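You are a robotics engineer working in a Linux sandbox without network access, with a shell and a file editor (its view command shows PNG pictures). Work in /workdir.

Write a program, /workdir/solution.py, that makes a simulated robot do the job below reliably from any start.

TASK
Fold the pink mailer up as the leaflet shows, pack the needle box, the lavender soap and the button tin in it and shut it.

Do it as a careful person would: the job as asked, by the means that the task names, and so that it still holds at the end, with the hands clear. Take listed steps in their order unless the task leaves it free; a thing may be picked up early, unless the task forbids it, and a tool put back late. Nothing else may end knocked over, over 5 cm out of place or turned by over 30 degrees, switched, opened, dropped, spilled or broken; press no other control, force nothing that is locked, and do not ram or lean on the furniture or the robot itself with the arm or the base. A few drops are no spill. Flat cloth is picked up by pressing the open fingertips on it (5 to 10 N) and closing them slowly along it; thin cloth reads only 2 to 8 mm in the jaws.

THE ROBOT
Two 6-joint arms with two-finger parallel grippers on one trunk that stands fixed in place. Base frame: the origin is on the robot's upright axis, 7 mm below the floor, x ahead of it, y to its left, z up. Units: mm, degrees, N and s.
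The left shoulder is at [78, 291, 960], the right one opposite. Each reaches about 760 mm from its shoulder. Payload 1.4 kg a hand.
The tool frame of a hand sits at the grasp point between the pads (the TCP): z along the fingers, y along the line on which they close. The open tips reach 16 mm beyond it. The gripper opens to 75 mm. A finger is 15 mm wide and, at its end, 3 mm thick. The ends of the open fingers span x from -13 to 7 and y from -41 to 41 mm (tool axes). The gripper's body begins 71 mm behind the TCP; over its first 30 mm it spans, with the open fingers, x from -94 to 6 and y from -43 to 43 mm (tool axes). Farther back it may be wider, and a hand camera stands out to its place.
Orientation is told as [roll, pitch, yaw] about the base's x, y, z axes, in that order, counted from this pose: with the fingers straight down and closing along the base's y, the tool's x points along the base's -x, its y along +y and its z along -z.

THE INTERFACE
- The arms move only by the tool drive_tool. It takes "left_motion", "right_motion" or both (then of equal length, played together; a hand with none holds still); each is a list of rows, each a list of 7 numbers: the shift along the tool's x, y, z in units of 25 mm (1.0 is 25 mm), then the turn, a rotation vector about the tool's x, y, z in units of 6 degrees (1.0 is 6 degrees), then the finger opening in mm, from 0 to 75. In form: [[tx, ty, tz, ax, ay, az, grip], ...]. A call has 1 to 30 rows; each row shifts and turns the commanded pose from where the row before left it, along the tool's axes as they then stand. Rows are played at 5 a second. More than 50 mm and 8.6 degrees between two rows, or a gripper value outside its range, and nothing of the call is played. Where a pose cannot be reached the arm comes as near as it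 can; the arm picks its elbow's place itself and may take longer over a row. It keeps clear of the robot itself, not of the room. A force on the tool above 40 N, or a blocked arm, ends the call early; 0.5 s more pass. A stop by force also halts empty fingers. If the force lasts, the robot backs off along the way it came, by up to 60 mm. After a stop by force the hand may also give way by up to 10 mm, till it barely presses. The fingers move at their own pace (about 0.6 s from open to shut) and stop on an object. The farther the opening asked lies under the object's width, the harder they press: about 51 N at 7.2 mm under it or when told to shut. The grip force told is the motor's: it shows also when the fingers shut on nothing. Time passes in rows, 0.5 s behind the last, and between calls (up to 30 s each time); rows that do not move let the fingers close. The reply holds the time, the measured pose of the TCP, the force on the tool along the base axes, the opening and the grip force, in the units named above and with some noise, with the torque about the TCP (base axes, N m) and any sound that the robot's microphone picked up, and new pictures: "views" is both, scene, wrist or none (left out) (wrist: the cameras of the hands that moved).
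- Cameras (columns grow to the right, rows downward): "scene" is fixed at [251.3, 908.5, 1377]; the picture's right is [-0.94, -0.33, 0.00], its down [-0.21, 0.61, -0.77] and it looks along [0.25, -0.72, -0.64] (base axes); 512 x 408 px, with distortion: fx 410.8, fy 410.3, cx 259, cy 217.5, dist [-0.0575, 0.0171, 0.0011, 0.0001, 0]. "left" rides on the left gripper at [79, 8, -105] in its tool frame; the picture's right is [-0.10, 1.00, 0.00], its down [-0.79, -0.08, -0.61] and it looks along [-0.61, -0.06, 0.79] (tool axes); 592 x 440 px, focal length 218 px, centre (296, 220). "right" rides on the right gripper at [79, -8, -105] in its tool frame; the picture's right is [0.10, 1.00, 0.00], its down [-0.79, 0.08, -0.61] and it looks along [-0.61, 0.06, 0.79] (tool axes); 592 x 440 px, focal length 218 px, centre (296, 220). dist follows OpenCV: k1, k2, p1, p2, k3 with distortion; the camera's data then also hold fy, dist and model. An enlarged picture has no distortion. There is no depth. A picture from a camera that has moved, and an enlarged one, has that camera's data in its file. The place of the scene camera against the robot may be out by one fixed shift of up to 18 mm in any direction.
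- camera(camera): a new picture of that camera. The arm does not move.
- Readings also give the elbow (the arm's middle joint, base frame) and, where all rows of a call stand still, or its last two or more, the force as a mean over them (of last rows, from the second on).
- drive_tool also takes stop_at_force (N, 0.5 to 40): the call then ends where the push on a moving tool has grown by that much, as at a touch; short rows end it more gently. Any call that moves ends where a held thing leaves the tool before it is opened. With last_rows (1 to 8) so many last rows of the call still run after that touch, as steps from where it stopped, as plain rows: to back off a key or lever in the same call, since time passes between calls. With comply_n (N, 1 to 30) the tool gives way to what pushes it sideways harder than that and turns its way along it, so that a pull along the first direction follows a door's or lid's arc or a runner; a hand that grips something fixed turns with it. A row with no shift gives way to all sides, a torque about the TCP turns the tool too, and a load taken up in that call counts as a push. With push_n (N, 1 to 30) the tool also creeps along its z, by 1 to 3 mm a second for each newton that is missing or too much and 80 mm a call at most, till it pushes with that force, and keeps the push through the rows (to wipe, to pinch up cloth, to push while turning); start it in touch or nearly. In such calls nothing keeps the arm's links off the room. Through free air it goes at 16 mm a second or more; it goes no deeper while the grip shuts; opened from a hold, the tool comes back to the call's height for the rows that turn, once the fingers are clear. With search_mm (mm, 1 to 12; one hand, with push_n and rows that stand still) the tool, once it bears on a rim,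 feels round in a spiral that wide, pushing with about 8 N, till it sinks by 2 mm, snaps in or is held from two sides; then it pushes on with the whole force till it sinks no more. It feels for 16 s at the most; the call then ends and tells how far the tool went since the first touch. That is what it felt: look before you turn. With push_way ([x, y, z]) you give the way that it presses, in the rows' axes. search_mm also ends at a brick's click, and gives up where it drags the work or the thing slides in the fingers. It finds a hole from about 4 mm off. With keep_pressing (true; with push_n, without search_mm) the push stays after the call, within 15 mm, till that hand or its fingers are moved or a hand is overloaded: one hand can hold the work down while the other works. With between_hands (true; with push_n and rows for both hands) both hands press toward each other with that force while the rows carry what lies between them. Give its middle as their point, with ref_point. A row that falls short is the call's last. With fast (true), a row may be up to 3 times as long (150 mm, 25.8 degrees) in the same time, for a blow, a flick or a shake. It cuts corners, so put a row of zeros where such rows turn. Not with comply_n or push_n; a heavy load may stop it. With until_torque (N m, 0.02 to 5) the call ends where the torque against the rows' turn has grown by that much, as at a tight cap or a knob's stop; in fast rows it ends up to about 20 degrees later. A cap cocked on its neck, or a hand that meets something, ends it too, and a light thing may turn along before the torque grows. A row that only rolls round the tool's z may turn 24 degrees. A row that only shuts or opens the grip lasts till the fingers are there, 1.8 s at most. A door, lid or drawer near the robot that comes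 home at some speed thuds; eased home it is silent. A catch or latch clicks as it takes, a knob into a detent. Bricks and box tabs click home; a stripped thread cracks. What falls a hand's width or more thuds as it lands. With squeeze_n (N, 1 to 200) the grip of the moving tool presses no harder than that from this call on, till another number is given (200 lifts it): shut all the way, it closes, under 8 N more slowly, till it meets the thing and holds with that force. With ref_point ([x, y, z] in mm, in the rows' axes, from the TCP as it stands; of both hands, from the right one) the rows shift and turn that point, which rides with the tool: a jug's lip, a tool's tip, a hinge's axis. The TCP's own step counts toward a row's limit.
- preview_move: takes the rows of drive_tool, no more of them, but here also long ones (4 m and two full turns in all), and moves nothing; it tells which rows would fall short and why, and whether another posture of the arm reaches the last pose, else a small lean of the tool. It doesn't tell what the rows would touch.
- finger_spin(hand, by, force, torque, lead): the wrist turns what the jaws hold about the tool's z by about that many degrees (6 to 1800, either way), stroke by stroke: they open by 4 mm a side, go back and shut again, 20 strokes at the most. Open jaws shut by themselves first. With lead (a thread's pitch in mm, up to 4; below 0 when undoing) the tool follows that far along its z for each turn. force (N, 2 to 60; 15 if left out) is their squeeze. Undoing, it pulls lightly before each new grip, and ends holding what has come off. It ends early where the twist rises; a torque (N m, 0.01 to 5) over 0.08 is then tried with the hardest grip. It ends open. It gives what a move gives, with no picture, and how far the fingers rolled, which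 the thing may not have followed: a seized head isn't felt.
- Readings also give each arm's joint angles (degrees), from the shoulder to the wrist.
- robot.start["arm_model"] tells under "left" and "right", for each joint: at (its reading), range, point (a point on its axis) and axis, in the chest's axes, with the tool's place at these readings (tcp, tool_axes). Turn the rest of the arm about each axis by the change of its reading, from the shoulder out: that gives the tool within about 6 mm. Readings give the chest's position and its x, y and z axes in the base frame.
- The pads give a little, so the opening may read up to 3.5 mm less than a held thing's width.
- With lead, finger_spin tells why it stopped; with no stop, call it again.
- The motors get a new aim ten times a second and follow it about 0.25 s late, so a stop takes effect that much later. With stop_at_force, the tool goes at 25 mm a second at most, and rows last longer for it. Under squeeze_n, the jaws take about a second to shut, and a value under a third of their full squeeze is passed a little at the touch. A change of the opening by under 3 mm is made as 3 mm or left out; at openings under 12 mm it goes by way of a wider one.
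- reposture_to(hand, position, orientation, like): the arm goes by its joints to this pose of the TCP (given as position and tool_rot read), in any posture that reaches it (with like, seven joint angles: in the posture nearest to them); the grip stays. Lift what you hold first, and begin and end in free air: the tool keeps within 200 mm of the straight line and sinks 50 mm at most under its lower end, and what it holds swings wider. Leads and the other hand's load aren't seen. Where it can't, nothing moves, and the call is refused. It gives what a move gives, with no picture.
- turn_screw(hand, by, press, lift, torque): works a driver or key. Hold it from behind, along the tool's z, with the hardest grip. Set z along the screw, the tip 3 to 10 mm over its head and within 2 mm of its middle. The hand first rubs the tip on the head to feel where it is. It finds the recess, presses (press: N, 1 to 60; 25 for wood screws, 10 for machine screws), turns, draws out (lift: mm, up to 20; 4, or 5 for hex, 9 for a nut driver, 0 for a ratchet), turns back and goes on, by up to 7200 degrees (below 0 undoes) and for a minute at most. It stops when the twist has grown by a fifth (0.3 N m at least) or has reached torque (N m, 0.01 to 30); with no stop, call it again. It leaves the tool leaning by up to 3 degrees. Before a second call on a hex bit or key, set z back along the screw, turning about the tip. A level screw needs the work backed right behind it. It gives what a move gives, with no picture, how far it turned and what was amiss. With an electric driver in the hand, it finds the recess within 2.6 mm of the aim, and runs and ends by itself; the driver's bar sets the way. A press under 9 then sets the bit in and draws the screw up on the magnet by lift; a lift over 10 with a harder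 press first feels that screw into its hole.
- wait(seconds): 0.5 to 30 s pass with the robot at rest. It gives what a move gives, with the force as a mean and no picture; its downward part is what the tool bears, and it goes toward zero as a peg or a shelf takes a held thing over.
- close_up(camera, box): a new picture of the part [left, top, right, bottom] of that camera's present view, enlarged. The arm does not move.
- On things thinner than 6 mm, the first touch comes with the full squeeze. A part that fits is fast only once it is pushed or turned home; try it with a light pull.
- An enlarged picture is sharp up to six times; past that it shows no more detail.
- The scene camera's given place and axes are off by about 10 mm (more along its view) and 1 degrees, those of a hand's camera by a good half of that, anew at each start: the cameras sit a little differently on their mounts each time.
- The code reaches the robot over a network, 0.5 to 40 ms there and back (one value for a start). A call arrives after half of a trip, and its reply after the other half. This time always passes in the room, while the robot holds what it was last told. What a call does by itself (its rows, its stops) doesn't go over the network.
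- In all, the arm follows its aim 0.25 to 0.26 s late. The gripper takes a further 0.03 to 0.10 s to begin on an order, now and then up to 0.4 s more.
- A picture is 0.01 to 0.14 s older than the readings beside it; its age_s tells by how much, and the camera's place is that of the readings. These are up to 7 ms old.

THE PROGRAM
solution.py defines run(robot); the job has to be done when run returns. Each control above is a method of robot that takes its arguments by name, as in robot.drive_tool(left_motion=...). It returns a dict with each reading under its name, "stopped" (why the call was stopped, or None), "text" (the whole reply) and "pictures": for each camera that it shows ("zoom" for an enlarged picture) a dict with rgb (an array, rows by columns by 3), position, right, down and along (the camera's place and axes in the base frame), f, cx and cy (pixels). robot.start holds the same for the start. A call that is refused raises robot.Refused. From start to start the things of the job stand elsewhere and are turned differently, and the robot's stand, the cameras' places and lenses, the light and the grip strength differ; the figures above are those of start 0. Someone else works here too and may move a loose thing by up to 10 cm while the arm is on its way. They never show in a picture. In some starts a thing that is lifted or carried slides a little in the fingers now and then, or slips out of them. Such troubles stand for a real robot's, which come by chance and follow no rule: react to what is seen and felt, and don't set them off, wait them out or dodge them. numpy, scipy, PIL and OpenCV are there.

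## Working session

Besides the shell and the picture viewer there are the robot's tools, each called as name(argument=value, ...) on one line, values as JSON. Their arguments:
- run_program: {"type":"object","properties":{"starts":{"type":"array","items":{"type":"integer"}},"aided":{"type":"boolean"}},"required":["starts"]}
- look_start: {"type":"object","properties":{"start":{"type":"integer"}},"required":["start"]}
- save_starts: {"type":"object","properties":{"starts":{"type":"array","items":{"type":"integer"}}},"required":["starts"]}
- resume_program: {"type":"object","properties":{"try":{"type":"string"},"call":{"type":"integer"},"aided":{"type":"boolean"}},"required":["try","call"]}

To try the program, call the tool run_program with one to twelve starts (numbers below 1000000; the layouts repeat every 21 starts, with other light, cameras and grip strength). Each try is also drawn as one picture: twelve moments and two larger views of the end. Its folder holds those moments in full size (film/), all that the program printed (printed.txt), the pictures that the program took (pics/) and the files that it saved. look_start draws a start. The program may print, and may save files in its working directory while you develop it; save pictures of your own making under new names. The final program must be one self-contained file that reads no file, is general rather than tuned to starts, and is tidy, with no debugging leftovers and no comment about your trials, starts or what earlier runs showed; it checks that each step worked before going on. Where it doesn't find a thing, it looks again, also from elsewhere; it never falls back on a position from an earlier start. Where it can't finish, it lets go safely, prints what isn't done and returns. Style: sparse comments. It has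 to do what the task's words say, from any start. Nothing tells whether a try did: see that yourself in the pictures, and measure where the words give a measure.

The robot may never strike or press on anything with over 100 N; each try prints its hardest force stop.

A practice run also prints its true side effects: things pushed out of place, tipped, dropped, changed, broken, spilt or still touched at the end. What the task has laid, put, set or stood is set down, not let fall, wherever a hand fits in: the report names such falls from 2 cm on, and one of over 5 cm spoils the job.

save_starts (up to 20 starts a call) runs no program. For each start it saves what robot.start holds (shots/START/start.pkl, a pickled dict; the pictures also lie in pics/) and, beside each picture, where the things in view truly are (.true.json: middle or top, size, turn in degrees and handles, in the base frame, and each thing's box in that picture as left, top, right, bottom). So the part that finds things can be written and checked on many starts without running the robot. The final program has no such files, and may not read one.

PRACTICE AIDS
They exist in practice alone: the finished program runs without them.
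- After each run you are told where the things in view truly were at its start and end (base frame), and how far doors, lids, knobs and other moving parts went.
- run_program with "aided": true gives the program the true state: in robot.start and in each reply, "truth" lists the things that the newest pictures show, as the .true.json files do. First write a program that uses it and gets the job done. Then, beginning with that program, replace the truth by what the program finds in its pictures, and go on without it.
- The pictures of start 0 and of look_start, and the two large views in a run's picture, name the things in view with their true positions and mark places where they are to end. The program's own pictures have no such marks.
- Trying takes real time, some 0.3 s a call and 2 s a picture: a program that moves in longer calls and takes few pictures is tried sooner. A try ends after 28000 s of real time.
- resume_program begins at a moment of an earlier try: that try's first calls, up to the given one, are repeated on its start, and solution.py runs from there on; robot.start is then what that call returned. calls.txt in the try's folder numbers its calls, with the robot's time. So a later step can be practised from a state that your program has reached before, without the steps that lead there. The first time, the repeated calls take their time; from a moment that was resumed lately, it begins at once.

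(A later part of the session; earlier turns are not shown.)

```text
truly, parts that move: pink mailer left front ear turns from 90 (shut) to 0 (open) degrees: -0 at the start, -54.1 to -0 on the way, -24.9 at the end; pink mailer left outer wall turns from 90 (shut) to 0 (open) degrees: -0 at the start, -0 to 0.5 on the way, 0 at the end; pink mailer front wall turns from 90 (shut) to 0 (open) degrees: 0 at the start, 0 to 154.2 on the way, 82.6 at the end; pink mailer left wall top turns from 90 (shut) to 0 (open) degrees: 0 at the start, 0 to 0 on the way, -0 at the end; pink mailer left inner wall turns from 90 (shut) to 0 (open) degrees: 0 at the start, 0 to 0 on the way, 0 at the end; pink mailer left back ear turns from 90 (shut) to 0 (open) degrees: 0 at the start, 0 to 0 on the way, 0 at the end; pink mailer back wall turns from 90 (shut) to 0 (open) degrees: -0 at the start, -0.4 to 55.1 on the way, 23.8 at the end; pink mailer right front ear turns from 90 (shut) to 0 (open) degrees: -0 at the start, -54.1 to -0 on the way, -24.9 at the end

start 18: the program did not end by itself; ended at 449 s after 178 calls; force stops 0; side effects: none; picture: runs/104_start18/film.png
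truly, at the start (base frame, mm): pink mailer middle [460.0, 276.0, 736.0], turned -99.0 degrees; needle box middle [513.0, -128.0, 750.0], turned -97.0 degrees; pink mailer inside top [464.0, 276.0, 737.0], turned -99.0 degrees; lavender soap middle [606.0, -147.0, 751.0], turned -106.0 degrees; button tin middle [420.0, -110.0, 751.0], turned -101.0 degrees; pink mailer right front ear middle [351.0, 172.0, 736.0], turned to -0.0 degrees (shut 90.0, open 0.0); pink mailer front wall middle [369.0, 291.0, 736.0], turned to 0.0 degrees (shut 90.0, open 0.0); pink mailer right outer wall middle [439.0, 143.0, 736.0], turned to -0.0 degrees (shut 90.0, open 0.0); pink mailer right wall top middle [433.0, 104.0, 736.0], turned to 0.0 degrees (shut 90.0, open 0.0); pink mailer left front ear middle [389.0, 409.0, 736.0], turned to -0.0 degrees (shut 90.0, open 0.0); pink mailer right inner wall middle [427.0, 65.0, 736.0], turned to 0.0 degrees (shut 90.0, open 0.0); pink mailer right back ear middle [532.0, 143.0, 736.0], turned to 0.0 degrees (shut 90.0, open 0.0); pink mailer back wall middle [552.0, 262.0, 736.0], turned to -0.0 degrees (shut 90.0, open 0.0); pink mailer left outer wall middle [481.0, 410.0, 736.0], turned to -0.0 degrees (shut 90.0, open 0.0); pink mailer left wall top middle [488.0, 449.0, 736.0], turned to 0.0 degrees (shut 90.0, open 0.0); pink mailer left back ear middle [570.0, 381.0, 736.0], turned to 0.0 degrees (shut 90.0, open 0.0)
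truly, at the end (base frame, mm): pink mailer middle [361.0, 158.0, 736.0], turned -44.0 degrees; needle box middle [513.0, -128.0, 750.0], turned -97.0 degrees; pink mailer inside top [364.0, 161.0, 738.0], turned -44.0 degrees; lavender soap middle [606.0, -147.0, 751.0], turned -106.0 degrees; button tin middle [420.0, -110.0, 751.0], turned -101.0 degrees; pink mailer left lid wing middle [387.0, 347.0, 816.0], turned to 1.4 degrees (shut 90.0, open 0.0); pink mailer right front ear middle [399.0, 27.0, 770.0], turned to -18.4 degrees (shut 90.0, open 0.0); pink mailer tuck flap middle [508.0, 308.0, 884.0], turned to -1.4 degrees (shut 90.0, open 0.0); pink mailer front wall middle [319.0, 115.0, 772.0], turned to 84.9 degrees (shut 90.0, open 0.0); pink mailer lid middle [469.0, 268.0, 816.0], turned to 19.5 degrees (shut 90.0, open 0.0); pink mailer left back ear middle [336.0, 304.0, 754.0], turned to 0.0 degrees (shut 90.0, open 0.0); pink mailer right outer wall middle [458.0, 64.0, 736.0], turned to 0.1 degrees (shut 90.0, open 0.0); pink mailer left outer wall middle [265.0, 253.0, 736.0], turned to 0.0 degrees (shut 90.0, open 0.0); pink mailer back wall middle [423.0, 221.0, 755.0], turned to 31.2 degrees (shut 90.0, open 0.0); pink mailer left wall top middle [236.0, 280.0, 736.0], turned to 0.0 degrees (shut 90.0, open 0.0); pink mailer right wall top middle [486.0, 36.0, 736.0], turned to -0.2 degrees (shut 90.0, open 0.0)
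truly, parts that move: pink mailer right front ear turns from 90 (shut) to 0 (open) degrees: -0 at the start, -41.8 to -0 on the way, -18.4 at the end; pink mailer front wall turns from 90 (shut) to 0 (open) degrees: 0 at the start, 0 to 151.2 on the way, 84.9 at the end; pink mailer right outer wall turns from 90 (shut) to 0 (open) degrees: -0 at the start, -0 to 1.4 on the way, 0.1 at the end; pink mailer right wall top turns from 90 (shut) to 0 (open) degrees: 0 at the start, -0.3 to 0 on the way, -0.2 at the end; pink mailer left front ear turns from 90 (shut) to 0 (open) degrees: -0 at the start, -43.9 to -0 on the way, -19.3 at the end; pink mailer right inner wall turns from 90 (shut) to 0 (open) degrees: 0 at the start, -0.1 to 0 on the way, -0.1 at the end; pink mailer right back ear turns from 90 (shut) to 0 (open) degrees: 0 at the start, 0 to 0 on the way, 0 at the end; pink mailer back wall turns from 90 (shut) to 0 (open) degrees: -0 at the start, -0.5 to 68.4 on the way, 31.2 at the end

start 19: the program ran to its end; ended at 2071 s after 874 calls; force stops 0; side effects: none; picture: runs/104_start19/film.png
truly, at the start (base frame, mm): pink mailer middle [446.0, 123.0, 751.0], turned -93.0 degrees; needle box middle [478.0, -289.0, 766.0], turned 49.0 degrees; pink mailer inside top [450.0, 123.0, 753.0], turned -93.0 degrees; lavender soap middle [411.0, -222.0, 766.0], turned 40.0 degrees; button tin middle [545.0, -357.0, 766.0], turned 45.0 degrees; pink mailer right front ear middle [349.0, 8.0, 751.0], turned to -0.0 degrees (shut 90.0, open 0.0); pink mailer front wall middle [353.0, 128.0, 751.0], turned to 0.0 degrees (shut 90.0, open 0.0); pink mailer right outer wall middle [439.0, -11.0, 751.0], turned to -0.0 degrees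 (shut 90.0, open 0.0); pink mailer left front ear middle [360.0, 248.0, 751.0], turned to -0.0 degrees (shut 90.0, open 0.0); pink mailer right wall top middle [438.0, -51.0, 751.0], turned to 0.0 degrees (shut 90.0, open 0.0); pink mailer right inner wall middle [436.0, -90.0, 751.0], turned to 0.0 degrees (shut 90.0, open 0.0); pink mailer left outer wall middle [452.0, 258.0, 751.0], turned to -0.0 degrees (shut 90.0, open 0.0); pink mailer right back ear middle [532.0, -1.0, 751.0], turned to 0.0 degrees (shut 90.0, open 0.0); pink mailer back wall middle [539.0, 119.0, 751.0], turned to -0.0 degrees (shut 90.0, open 0.0); pink mailer left wall top middle [454.0, 298.0, 751.0], turned to 0.0 degrees (shut 90.0, open 0.0); pink mailer left back ear middle [543.0, 239.0, 751.0], turned to 0.0 degrees (shut 90.0, open 0.0)
truly, at the end (base frame, mm): pink mailer middle [423.0, -17.0, 751.0], turned -70.0 degrees; narrow cream board middle [478.0, -289.0, 754.0], turned 45.0 degrees; pink mailer right wall top middle [456.0, -106.0, 824.0], turned to 93.1 degrees (shut 90.0, open 0.0); pink mailer right front ear middle [426.0, -117.0, 787.0], turned to 89.5 degrees (shut 90.0, open 0.0); pink mailer right outer wall middle [457.0, -109.0, 788.0], turned to 89.6 degrees (shut 90.0, open 0.0); pink mailer right inner wall middle [455.0, -103.0, 788.0], turned to 86.4 degrees (shut 90.0, open 0.0); pink mailer right lid wing middle [454.0, -95.0, 795.0], turned to 96.6 degrees (shut 90.0, open 0.0); pink mailer left wall top middle [390.0, 72.0, 824.0], turned to 90.5 degrees (shut 90.0, open 0.0); pink mailer left outer wall middle [389.0, 76.0, 788.0], turned to 89.6 degrees (shut 90.0, open 0.0); pink mailer left lid wing middle [396.0, 62.0, 795.0], turned to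 96.8 degrees (shut 90.0, open 0.0); pink mailer front wall middle [370.0, -37.0, 788.0], turned to 89.4 degrees (shut 90.0, open 0.0); pink mailer tuck flap middle [372.0, -36.0, 787.0], turned to 88.2 degrees (shut 90.0, open 0.0); pink mailer lid middle [423.0, -17.0, 822.0], turned to 91.4 degrees (shut 90.0, open 0.0)
truly, parts that move: pink mailer right front ear turns from 90 (shut) to 0 (open) degrees: -0 at the start, -48.9 to 143.9 on the way, 89.5 at the end; pink mailer front wall turns from 90 (shut) to 0 (open) degrees: 0 at the start, 0 to 152.7 on the way, 89.4 at the end; pink mailer right outer wall turns from 90 (shut) to 0 (open) degrees: -0 at the start, -0 to 90.4 on the way, 89.6 at the end; pink mailer left front ear turns from 90 (shut) to 0 (open) degrees: -0 at the start, -48.9 to 144.4 on the way, 89.5 at the end; pink mailer right wall top turns from 90 (shut) to 0 (open) degrees: 0 at the start, 0 to 94.2 on the way, 93.1 at the end; pink mailer right inner wall turns from 90 (shut) to 0 (open) degrees: 0 at the start, 0 to 136.7 on the way, 86.4 at the end; pink mailer left outer wall turns from 90 (shut) to 0 (open) degrees: -0 at the start, -0 to 90.4 on the way, 89.6 at the end; pink mailer right back ear turns from 90 (shut) to 0 (open) degrees: 0 at the start, -23.5 to 142.9 on the way, 90 at the end
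The mailer is folded, packed and shut.
DONE

start 20: the program ran to its end; ended at 912 s after 343 calls; force stops 0; side effects: none; picture: runs/104_start20/film.png
truly, at the start (base frame, mm): pink mailer middle [463.0, 57.0, 738.0], turned -96.0 degrees; needle box middle [541.0, -369.0, 753.0], turned 62.0 degrees; pink mailer inside top [467.0, 57.0, 740.0], turned -96.0 degrees; lavender soap middle [461.0, -319.0, 753.0], turned 53.0 degrees; button tin middle [622.0, -420.0, 753.0], turned 58.0 degrees; pink mailer right front ear middle [359.0, -52.0, 738.0], turned to -0.0 degrees (shut 90.0, open 0.0); pink mailer front wall middle [371.0, 67.0, 738.0], turned to 0.0 degrees (shut 90.0, open 0.0); pink mailer right outer wall middle [448.0, -77.0, 738.0], turned to -0.0 degrees (shut 90.0, open 0.0); narrow cream board middle [541.0, -369.0, 741.0], turned 58.0 degrees; pink mailer left front ear middle [386.0, 187.0, 738.0], turned to -0.0 degrees (shut 90.0, open 0.0); pink mailer right inner wall middle [439.0, -156.0, 738.0], turned to 0.0 degrees (shut 90.0, open 0.0); pink mailer right wall top middle [444.0, -117.0, 738.0], turned to 0.0 degrees (shut 90.0, open 0.0); pink mailer left outer wall middle [478.0, 191.0, 738.0], turned to -0.0 degrees (shut 90.0, open 0.0); pink mailer right back ear middle [541.0, -73.0, 738.0], turned to 0.0 degrees (shut 90.0, open 0.0); pink mailer back wall middle [556.0, 47.0, 738.0], turned to -0.0 degrees (shut 90.0, open 0.0); pink mailer left wall top middle [483.0, 231.0, 738.0], turned to 0.0 degrees (shut 90.0, open 0.0)
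truly, at the end (base frame, mm): pink mailer middle [402.0, 20.0, 739.0], turned -85.0 degrees; needle box middle [541.0, -369.0, 753.0], turned 62.0 degrees; pink mailer inside top [406.0, 20.0, 740.0], turned -85.0 degrees; lavender soap middle [461.0, -319.0, 753.0], turned 53.0 degrees; button tin middle [622.0, -420.0, 753.0], turned 58.0 degrees; pink mailer left inner wall middle [384.0, 233.0, 739.0], turned to 0.0 degrees (shut 90.0, open 0.0); narrow cream board middle [541.0, -369.0, 741.0], turned 58.0 degrees; pink mailer left wall top middle [387.0, 194.0, 739.0], turned to 0.2 degrees (shut 90.0, open 0.0); pink mailer right inner wall middle [419.0, -193.0, 739.0], turned to 0.0 degrees (shut 90.0, open 0.0); pink mailer left front ear middle [325.0, 134.0, 773.0], turned to -13.0 degrees (shut 90.0, open 0.0); pink mailer left outer wall middle [390.0, 154.0, 738.0], turned to -0.0 degrees (shut 90.0, open 0.0); pink mailer left lid wing middle [531.0, 145.0, 827.0], turned to 1.1 degrees (shut 90.0, open 0.0); pink mailer left back ear middle [465.0, 146.0, 769.0], turned to -0.8 degrees (shut 90.0, open 0.0); pink mailer right wall top middle [416.0, -154.0, 739.0], turned to -0.0 degrees (shut 90.0, open 0.0); pink mailer right front ear middle [374.0, -83.0, 776.0], turned to 77.4 degrees (shut 90.0, open 0.0); pink mailer right outer wall middle [413.0, -115.0, 739.0], turned to 0.1 degrees (shut 90.0, open 0.0)
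truly, parts that move: pink mailer right front ear turns from 90 (shut) to 0 (open) degrees: -0 at the start, -31.9 to 144.1 on the way, 77.4 at the end; pink mailer front wall turns from 90 (shut) to 0 (open) degrees: 0 at the start, 0 to 148.3 on the way, 82.8 at the end; pink mailer right outer wall turns from 90 (shut) to 0 (open) degrees: -0 at the start, -0 to 0.2 on the way, 0.1 at the end; pink mailer left front ear turns from 90 (shut) to 0 (open) degrees: -0 at the start, -31.9 to -0 on the way, -13 at the end; pink mailer right inner wall turns from 90 (shut) to 0 (open) degrees: 0 at the start, 0 to 0 on the way, 0 at the end; pink mailer right wall top turns from 90 (shut) to 0 (open) degrees: 0 at the start, 0 to 0 on the way, -0 at the end; pink mailer left outer wall turns from 90 (shut) to 0 (open) degrees: -0 at the start, -0.1 to 0.3 on the way, -0 at the end; pink mailer right back ear turns from 90 (shut) to 0 (open) degrees: 0 at the start, -10.6 to 100.3 on the way, 57.6 at the end
Stopped: fold_ear keeps failing. Not done: folding the mailer up, packing the needle box, packing the lavender soap, packing the button tin, shutting the mailer
DONE
```

```bash
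cd /workdir; for s in 2 17 18; do echo "--- $s"; cat runs/104_start$s/printed.txt | tail -3 | cut -c1-300; tail -4 runs/104_start$s/log.txt | cut -c1-150; tail -2 runs/104_start$s/calls.txt; ls -l --time-style=full-iso runs/104_start$s/{log.txt,calls.txt} | cut -c24-; done
```

```text
--- 2
>> start_front plan 3 left == 126 [346, 231, 736] y-46 front=15
>> fold_front plan 12 right == 150 [350, 238, 735] y-47 front=85 fe-=-13 fe+=-13
>> raise_back plan 7 left == 168 front=83
>> start_lid    best pose [320 200 -40] 15 1
167 440.8 s camera
168 440.8 s close_up
t 3509 1970-01-01 00:00:00.000000000 +0000 runs/104_start2/calls.txt
t  731 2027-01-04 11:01:47.983952012 +0000 runs/104_start2/log.txt
--- 17
plan 3 left == 198 [440, 59, 741] y-29 back=25 lid=23
>> fold_back    best pose [ 395   50 -125] 24 4
   shift [410. 155. -70.] 1 left
== 209 [410, 146, 741] y-71 front=83
208 565.0 s camera
209 565.0 s close_up
t 4422 1970-01-01 00:00:00.000000000 +0000 runs/104_start17/calls.txt
t  920 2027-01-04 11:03:44.227956914 +0000 runs/104_start17/log.txt
--- 18
>> start_lid plan 14 left == 119 lid=13
>> start_front plan 2 left == 138 [358, 158, 736] y-45 front=18 lid=16
>> fold_front plan 10 right == 158 [361, 159, 736] y-44 front=85 fe-=-19 fe+=-18
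>> raise_back plan 3 left == 178 [361, 158, 736] y-44 back=31 lid=20
177 448.8 s camera
178 448.8 s close_up
t 3727 1970-01-01 00:00:00.000000000 +0000 runs/104_start18/calls.txt
t  768 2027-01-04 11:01:14.807950612 +0000 runs/104_start18/log.txt
```

```bash
cd /workdir && free -m | head -2; dmesg 2>/dev/null | grep -i -E "oom|killed" | tail -4 | cut -c1-220; cat /sys/fs/cgroup/memory.events 2>/dev/null; cat > /tmp/t.py <<'E'
exec(open('/workdir/exp/lays.py').read())
import tracemalloc,resource
print(resource.getrusage(0).ru_maxrss//1024,len(EDGE_PANEL),CHART_GAPS.nbytes>>20 if hasattr(CHART_GAPS,'nbytes') else sum(x.nbytes for x in CHART_GAPS)>>20)
H=fake_job('104_start18/178');tracemalloc.start()
def peak(n,f): tracemalloc.reset_peak();t=time.time();f();print(n,tracemalloc.get_traced_memory()[1]>>20,'MB',round(time.time()-t,1))
peak('lack',lambda:H.table.lack(H.mailer,POSES))
peak('fold_back',H.fold_back)
V=load_views(H.rig,sorted(glob.glob('runs/104_start18/survey*'))[-1]);print(tracemalloc.get_traced_memory()[0]>>20)
b=find_blank(V[1:19],736)[0]
peak('cal',lambda:calibrate(H.rig,V[:19],b));peak('table',lambda:Table(V,b,things_to_pack()))
E
OMP_NUM_THREADS=1 python3 /tmp/t.py
```

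```text
               total        used        free      shared  buff/cache   available
Mem:            3984         370        3039          13         810        3614
203 1162 31
lack 741 MB 1.5
   best pose [ 395  140 -115] 15 1
   shift [380. 230. -65.] 1 left
   shift [ 395.  230. -100.] 1 left
   shift [ 395.  155. -115.] 1 left
plan 15 right fold_back 742 MB 11.4
82
cal 91 MB 4.4
table 217 MB 0.7
```

```bash
cd /workdir && python3 - <<'E'
exec(open('/workdir/exp/ed.py').read())
T='src/42_table.py'
sub(T,"        return np.maximum(15 - self.room(placed(outline)).min(-1), 20","        room = np.min([self.room(placed(part)).min(-1) for part in np.array_split(outline, 1 + poses.size // 2000)], 0)\n        return np.maximum(15 - room, 20")
sub(T,"shades.append(np.ma.array(tones[..., :2], mask=np.dstack([~clear | (tones[..., 2] < -0.7)] * 2)))","shades.append(np.where(clear[..., None] & (tones[..., 2:] > -0.7), tones[..., :2], 9))")
sub(T,"        pink, warm = np.moveaxis(cv2.medianBlur(np.ma.median(np.ma.stack(shades), 0).filled(1), 5), 2, 0)\n","""        shades = np.sort(shades, 0)
        median = np.take_along_axis(shades, (shades < 9).sum(0, keepdims=True) // 2, 0)[0]
        pink, warm = np.moveaxis(cv2.medianBlur(median, 5), 2, 0)
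""")
sub('exp/dbg.py',"f'survey{n:04d}.views')","f'survey{n:04d}.views');del H.table.views")
E
./build.sh exp/full.py; OMP_NUM_THREADS=1 python3 /tmp/t.py | grep MB; for s in 0 2 8 15; do echo "--- $s"; grep -v "^== state\|calibrate\|best pose\|^   shift" runs/104_start$s/log.txt | cut -c1-130; done
```

```text
lack 25 MB 1.2
plan 15 right fold_back 26 MB 11.8
cal 91 MB 4.6
table 143 MB 0.7
--- 0
   bias [-1.3  1.  -0.5] 0.6 [422.7 274.  747.5] y-22.4  things [-5.9 -0.8  0.1] -0 [-5.1  0.1  3.4] 1 [-4.3  0.5  4.4] 5
== 44 [378, 121, 748] y-31 
   bias [-2.9  5.2 -0.4] -0.2 [375.1 126.2 747.6] y-31.2  things [ 1.3 -0.6 -1.2] 1 [2.4 0.6 1.1] 1 [ 1.6 -0.2  2.9] -84
>> start_lid plan 12 left == 108 lid=12
>> start_front plan 2 left == 126 [380, 120, 748] y-32 front=18 lid=15
>> fold_front plan 6 right == 145 [380, 121, 748] y-32 front=84 fe-=-12 fe+=-12
>> raise_back plan 3 left == 163 lid=8
>> start_lid plan 12 left == 177 [380, 120, 748] y-32 lid=18
plan 3 left == 195 back=29 lid=22
== 206 [368, 224, 748] y-94 front=82
== 215 [371, 180, 748] y-124 front=80 back=27
== 224 [383, 134, 748] y-125  ~ tuck=5(-1)
plan 14 right == 244 front=72 back=73 lid=-36 be-=-12 be+=-12
== 253 [369, 208, 748] y-105 
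== 264 [386, 224, 748] y-95 
== 275 [411, 180, 748] y-75 lid=-38
plan 14 right == 295 front=84 fe+=82
>> fold_ear back 1 plan 20 right == 313 be+=52
== 324 [383, 138, 748] y-50 front=82 back=69 lid=-39
== 336 [384, 121, 748] y-50 front=80
plan 11 right    ## STOP 347 stopped in row 3 (right hand): the held thing left the tool; the commanded pose is now the measured o
== 362 front=73 back=61 be-=-9 be+=55
plan 11 right == 382 
plan 11 right == 403 
Stopped: fold_ear keeps failing. Not done: folding the mailer up, packing the needle box, packing the lavender soap, packing the b
DONE
--- 2
   bias [-0.8  2.4  1.5] 1.1 [359.2 380.4 736.5] y-64.9  things [-5.6 -0.5 -6. ] -0 [-4.3 -0.3 -4.5] -1 [-5.1 -1.3 -3. ] 73
== 44 [347, 233, 735] y-46 
   bias [-1.1  4.6  0.3] 0.2 [345.9 237.6 735.3] y-45.8  things [ 2.   0.5 -4. ] 0 [ 1.9  0.3 -2.5] 1 [ 3.7 -0.2 -2. ] 14
>> start_lid plan 23 left == 108 [345, 231, 735] y-45 lid=12
>> start_front plan 3 left == 126 [346, 231, 736] y-46 front=15
>> fold_front plan 12 right == 150 [350, 238, 735] y-47 front=85 fe-=-13 fe+=-13
>> raise_back plan 7 left == 168 front=83
--- 8
   bias [-9.   0.1 -2.9] -0.3 [439.   91.1 744.1] y-105.3  things [ 1.7 -3.9 -0.4] 1 [ 2.6 -3.8  2.5] 0 [ 1.6 -3.1  0.3] 41
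== 43 [412, 157, 747] y-135 
== 52 [377, 124, 747] y-142 
   bias [-16.2   2.7  -1.4] 0.7 [360.8 126.7 745.6] y-141.3  things [ 1.  -4.  -1.4] 1 [ 1.6 -4.1  1.2] 0 [ 0.8 -3.4 -0.8] 55
>> start_lid plan 11 right == 116 lid=12
>> start_front plan 2 right == 134 [379, 126, 747] y-142 front=19 lid=15
>> fold_front plan 7 left == 154 [380, 125, 747] y-142 front=88 fe-=-33 fe+=-34 ~ fe+=-25(-34)
>> raise_back plan 2 right == 172 [380, 126, 747] y-142 lid=7
>> start_lid plan 12 right == 186 lid=18
>> raise_back plan 2 right == 202 [380, 128, 747] y-141 lid=8
plan 12 right == 216 lid=19
plan 2 right == 234 [379, 135, 767] y-146 t21 front=83 back=20 lid=21 ~ front=75(83) back=-0(20) fe-=-1(-33) fe+=-25(-33)
WRONG
plan 2 right == 254 [385, 136, 766] y-175 t19 front=90 back=34 lid=27 fe-=-26 q0.13 ~ xy[17.  9.] yaw-8.2 front=99(90) back=62(34)
WRONG
== 259 [385, 175, 758] y-176 t11 front=88 ~ front=76(88) back=54(34) lid=19(28)
WRONG
== 270 [325, 105, 758] y-154 t11  ~ xy[ 6. -9.] front=69(87) back=54(33) lid=17(26) fe-=-34(-26) be-=5(0) w-=-11(0)
WRONG
== 281 [351, 47, 771] y-157 t25 front=84 back=24 lid=19 fe+=-32 q0.17 ~ xy[  9. -14.] yaw7.7 front=67(84) back=-8(24) tuck=-25(0) 
WRONG
== 286  q0.17 ~ xy[ 16. -21.] front=71(84) back=-4(24) tuck=10(0) fe-=20(-26) fe+=4(-32) w+=-8(1)
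WRONG
== 291  q0.13 ~ xy[ 40. -10.] front=68(84) back=-2(24) tuck=-40(0) fe-=22(-26) fe+=-1(-32)
WRONG
TROUBLE the mailer is not to be seen
== 298  ~ front=77(84) back=-1(24) fe-=22(-26) fe+=-1(-32)
WRONG
Stopped: raise_back keeps failing. Not done: folding the mailer up, packing the needle box, packing the lavender soap, packing the
DONE
--- 15
   bias [-0.7  2.8 -1.7] -0.2 [298.3 144.8 748.3] y-65.2  things [ 4.5 -0.9  0.2] 2 [ 5.4 -0.4  2.8] 1 [ 3.1 -0.2  4.2] -83
   bias [0.1 3.2 0.2] 0.1 [299.1 145.2 750.2] y-64.9  things [ 2.6 -0.8 -0.5] 1 [ 3.7 -0.   2.2] 0 [ 1.2 -0.   0.8] 22
>> start_lid plan 15 left == 96 [299, 142, 750] y-65 lid=12
>> start_front plan 5 left == 116 [276, 113, 750] y-64 front=18
== 126 [333, 167, 750] y-31 
plan 7 right == 146 [338, 173, 750] y-30 front=85 fe-=-16 fe+=-14
>> raise_back plan 3 left == 164 lid=8
>> start_lid plan 13 left == 178 lid=19
plan 3 left == 198 [324, 134, 763] y-17 t13 back=36 lid=26 fe-=-12 q0.35 ~ xy[ 7. -6.] front=76(84) back=61(36) lid=14(26) be-=7(0
WRONG
== 211 [326, 139, 772] y-16 t23 back=23 lid=20 q0.09 ~ xy[  4. 101.] yaw-107.9 front=22(84) back=9(23) lid=103(20) fe-=22(-12) be-
WRONG
== 216  q0.11 ~ xy[-61.  85.] yaw-141.2 front=69(84) back=72(23) lid=13(20) tuck=100(0) be-=12(0) w-=-19(1) fe+=-22(-14) be+=19(-0
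WRONG
== 221  q0.13 ~ xy[27.  3.] yaw-5.5 front=71(84) back=-14(23) tuck=55(0) o-=18(0) fe+=19(-14)
WRONG
TROUBLE the mailer is not to be seen
== 227  q0.19 ~ xy[17.  1.] yaw2.8 front=71(84) back=2(23) lid=4(20) tuck=39(0) be-=12(-0) w-=21(1) fe+=21(-14) w+=24(0)
WRONG
== 232  q0.29 ~ back=2(23) lid=6(20) tuck=29(0) be-=7(-0) w-=21(1) o-=16(0) fe+=18(-14)
WRONG
== 237  ~ front=68(84) back=1(23) lid=11(20) tuck=20(0) w-=16(1) fe+=18(-14) w+=8(0)
WRONG
>> fold_front plan 3 right == 255 [327, 139, 772] y-16 t23 front=89 fe-=-20 fe+=-19 q0.45 ~ front=82(89) back=0(23) fe-=3(-20) fe+
WRONG
plan 4 left == 274 [337, 178, 764] y-20 t14 back=14 lid=8 ~ back=-1(14) fe-=3(-20)
WRONG
plan 13 left == 291 [342, 241, 766] y-19 t16  ~ front=82(89) back=0(16) fe-=3(-20) fe+=-10(-19)
WRONG
== 301 [345, 250, 765] y-18 t15 front=87 q0.42 ~ back=0(15) fe-=3(-20) fe+=-13(-19)
WRONG
== 311 [401, 104, 767] y-29 t17 front=79 back=17 q0.42 ~ front=58(79) back=-1(17) fe-=3(-20) fe+=19(-19)
WRONG
== 321  ~ front=59(79) back=-1(17) fe-=3(-20) fe+=18(-19)
WRONG
== 330  ~ front=60(79) back=-1(17) fe-=3(-20) fe+=18(-19)
WRONG
== 339  ~ front=60(79) back=-1(17) fe-=3(-20) fe+=18(-19)
WRONG
== 348  ~ front=60(79) back=-1(17) fe-=3(-20) fe+=18(-19)
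WRONG
== 357  ~ front=61(79) back=-1(17) fe-=3(-20) fe+=17(-19)
WRONG
== 366  ~ front=61(79) back=-1(17) fe-=3(-20) fe+=17(-19)
WRONG
plan 13 left == 380 [401, 103, 763] y-29 t13 back=12 lid=11 ~ front=73(79) back=-1(12) fe+=17(-19)
WRONG
>> fold_front plan 3 right == 398 [401, 103, 762] y-29 t12 front=81 ~ front=69(81) back=-1(12) fe-=-12(-19) fe+=17(-19)
WRONG
plan 4 right == 415 front=88 ~ front=82(88) back=-1(12) fe-=-12(-19) fe+=16(-19)
WRONG
plan 3 left == 433 [411, 125, 757] y-26 t7 front=98 back=6 lid=7 fe-=-44 fe+=-44 ~ back=-3(6) fe-=-52(-44)
Stopped: start_lid keeps failing. Not done: folding the mailer up, packing the needle box, packing the lavender soap, packing the 
DONE
```

```bash
cd /workdir && wc -l src/*.py
```

```text
   145 src/10_base.py
   172 src/20_arm.py
   221 src/30_model.py
   331 src/40_vision.py
   122 src/42_table.py
   226 src/45_plan.py
    81 src/50_survey.py
   225 src/55_strokes.py
   273 src/60_work.py
   422 src/70_job.py
  2218 total
```

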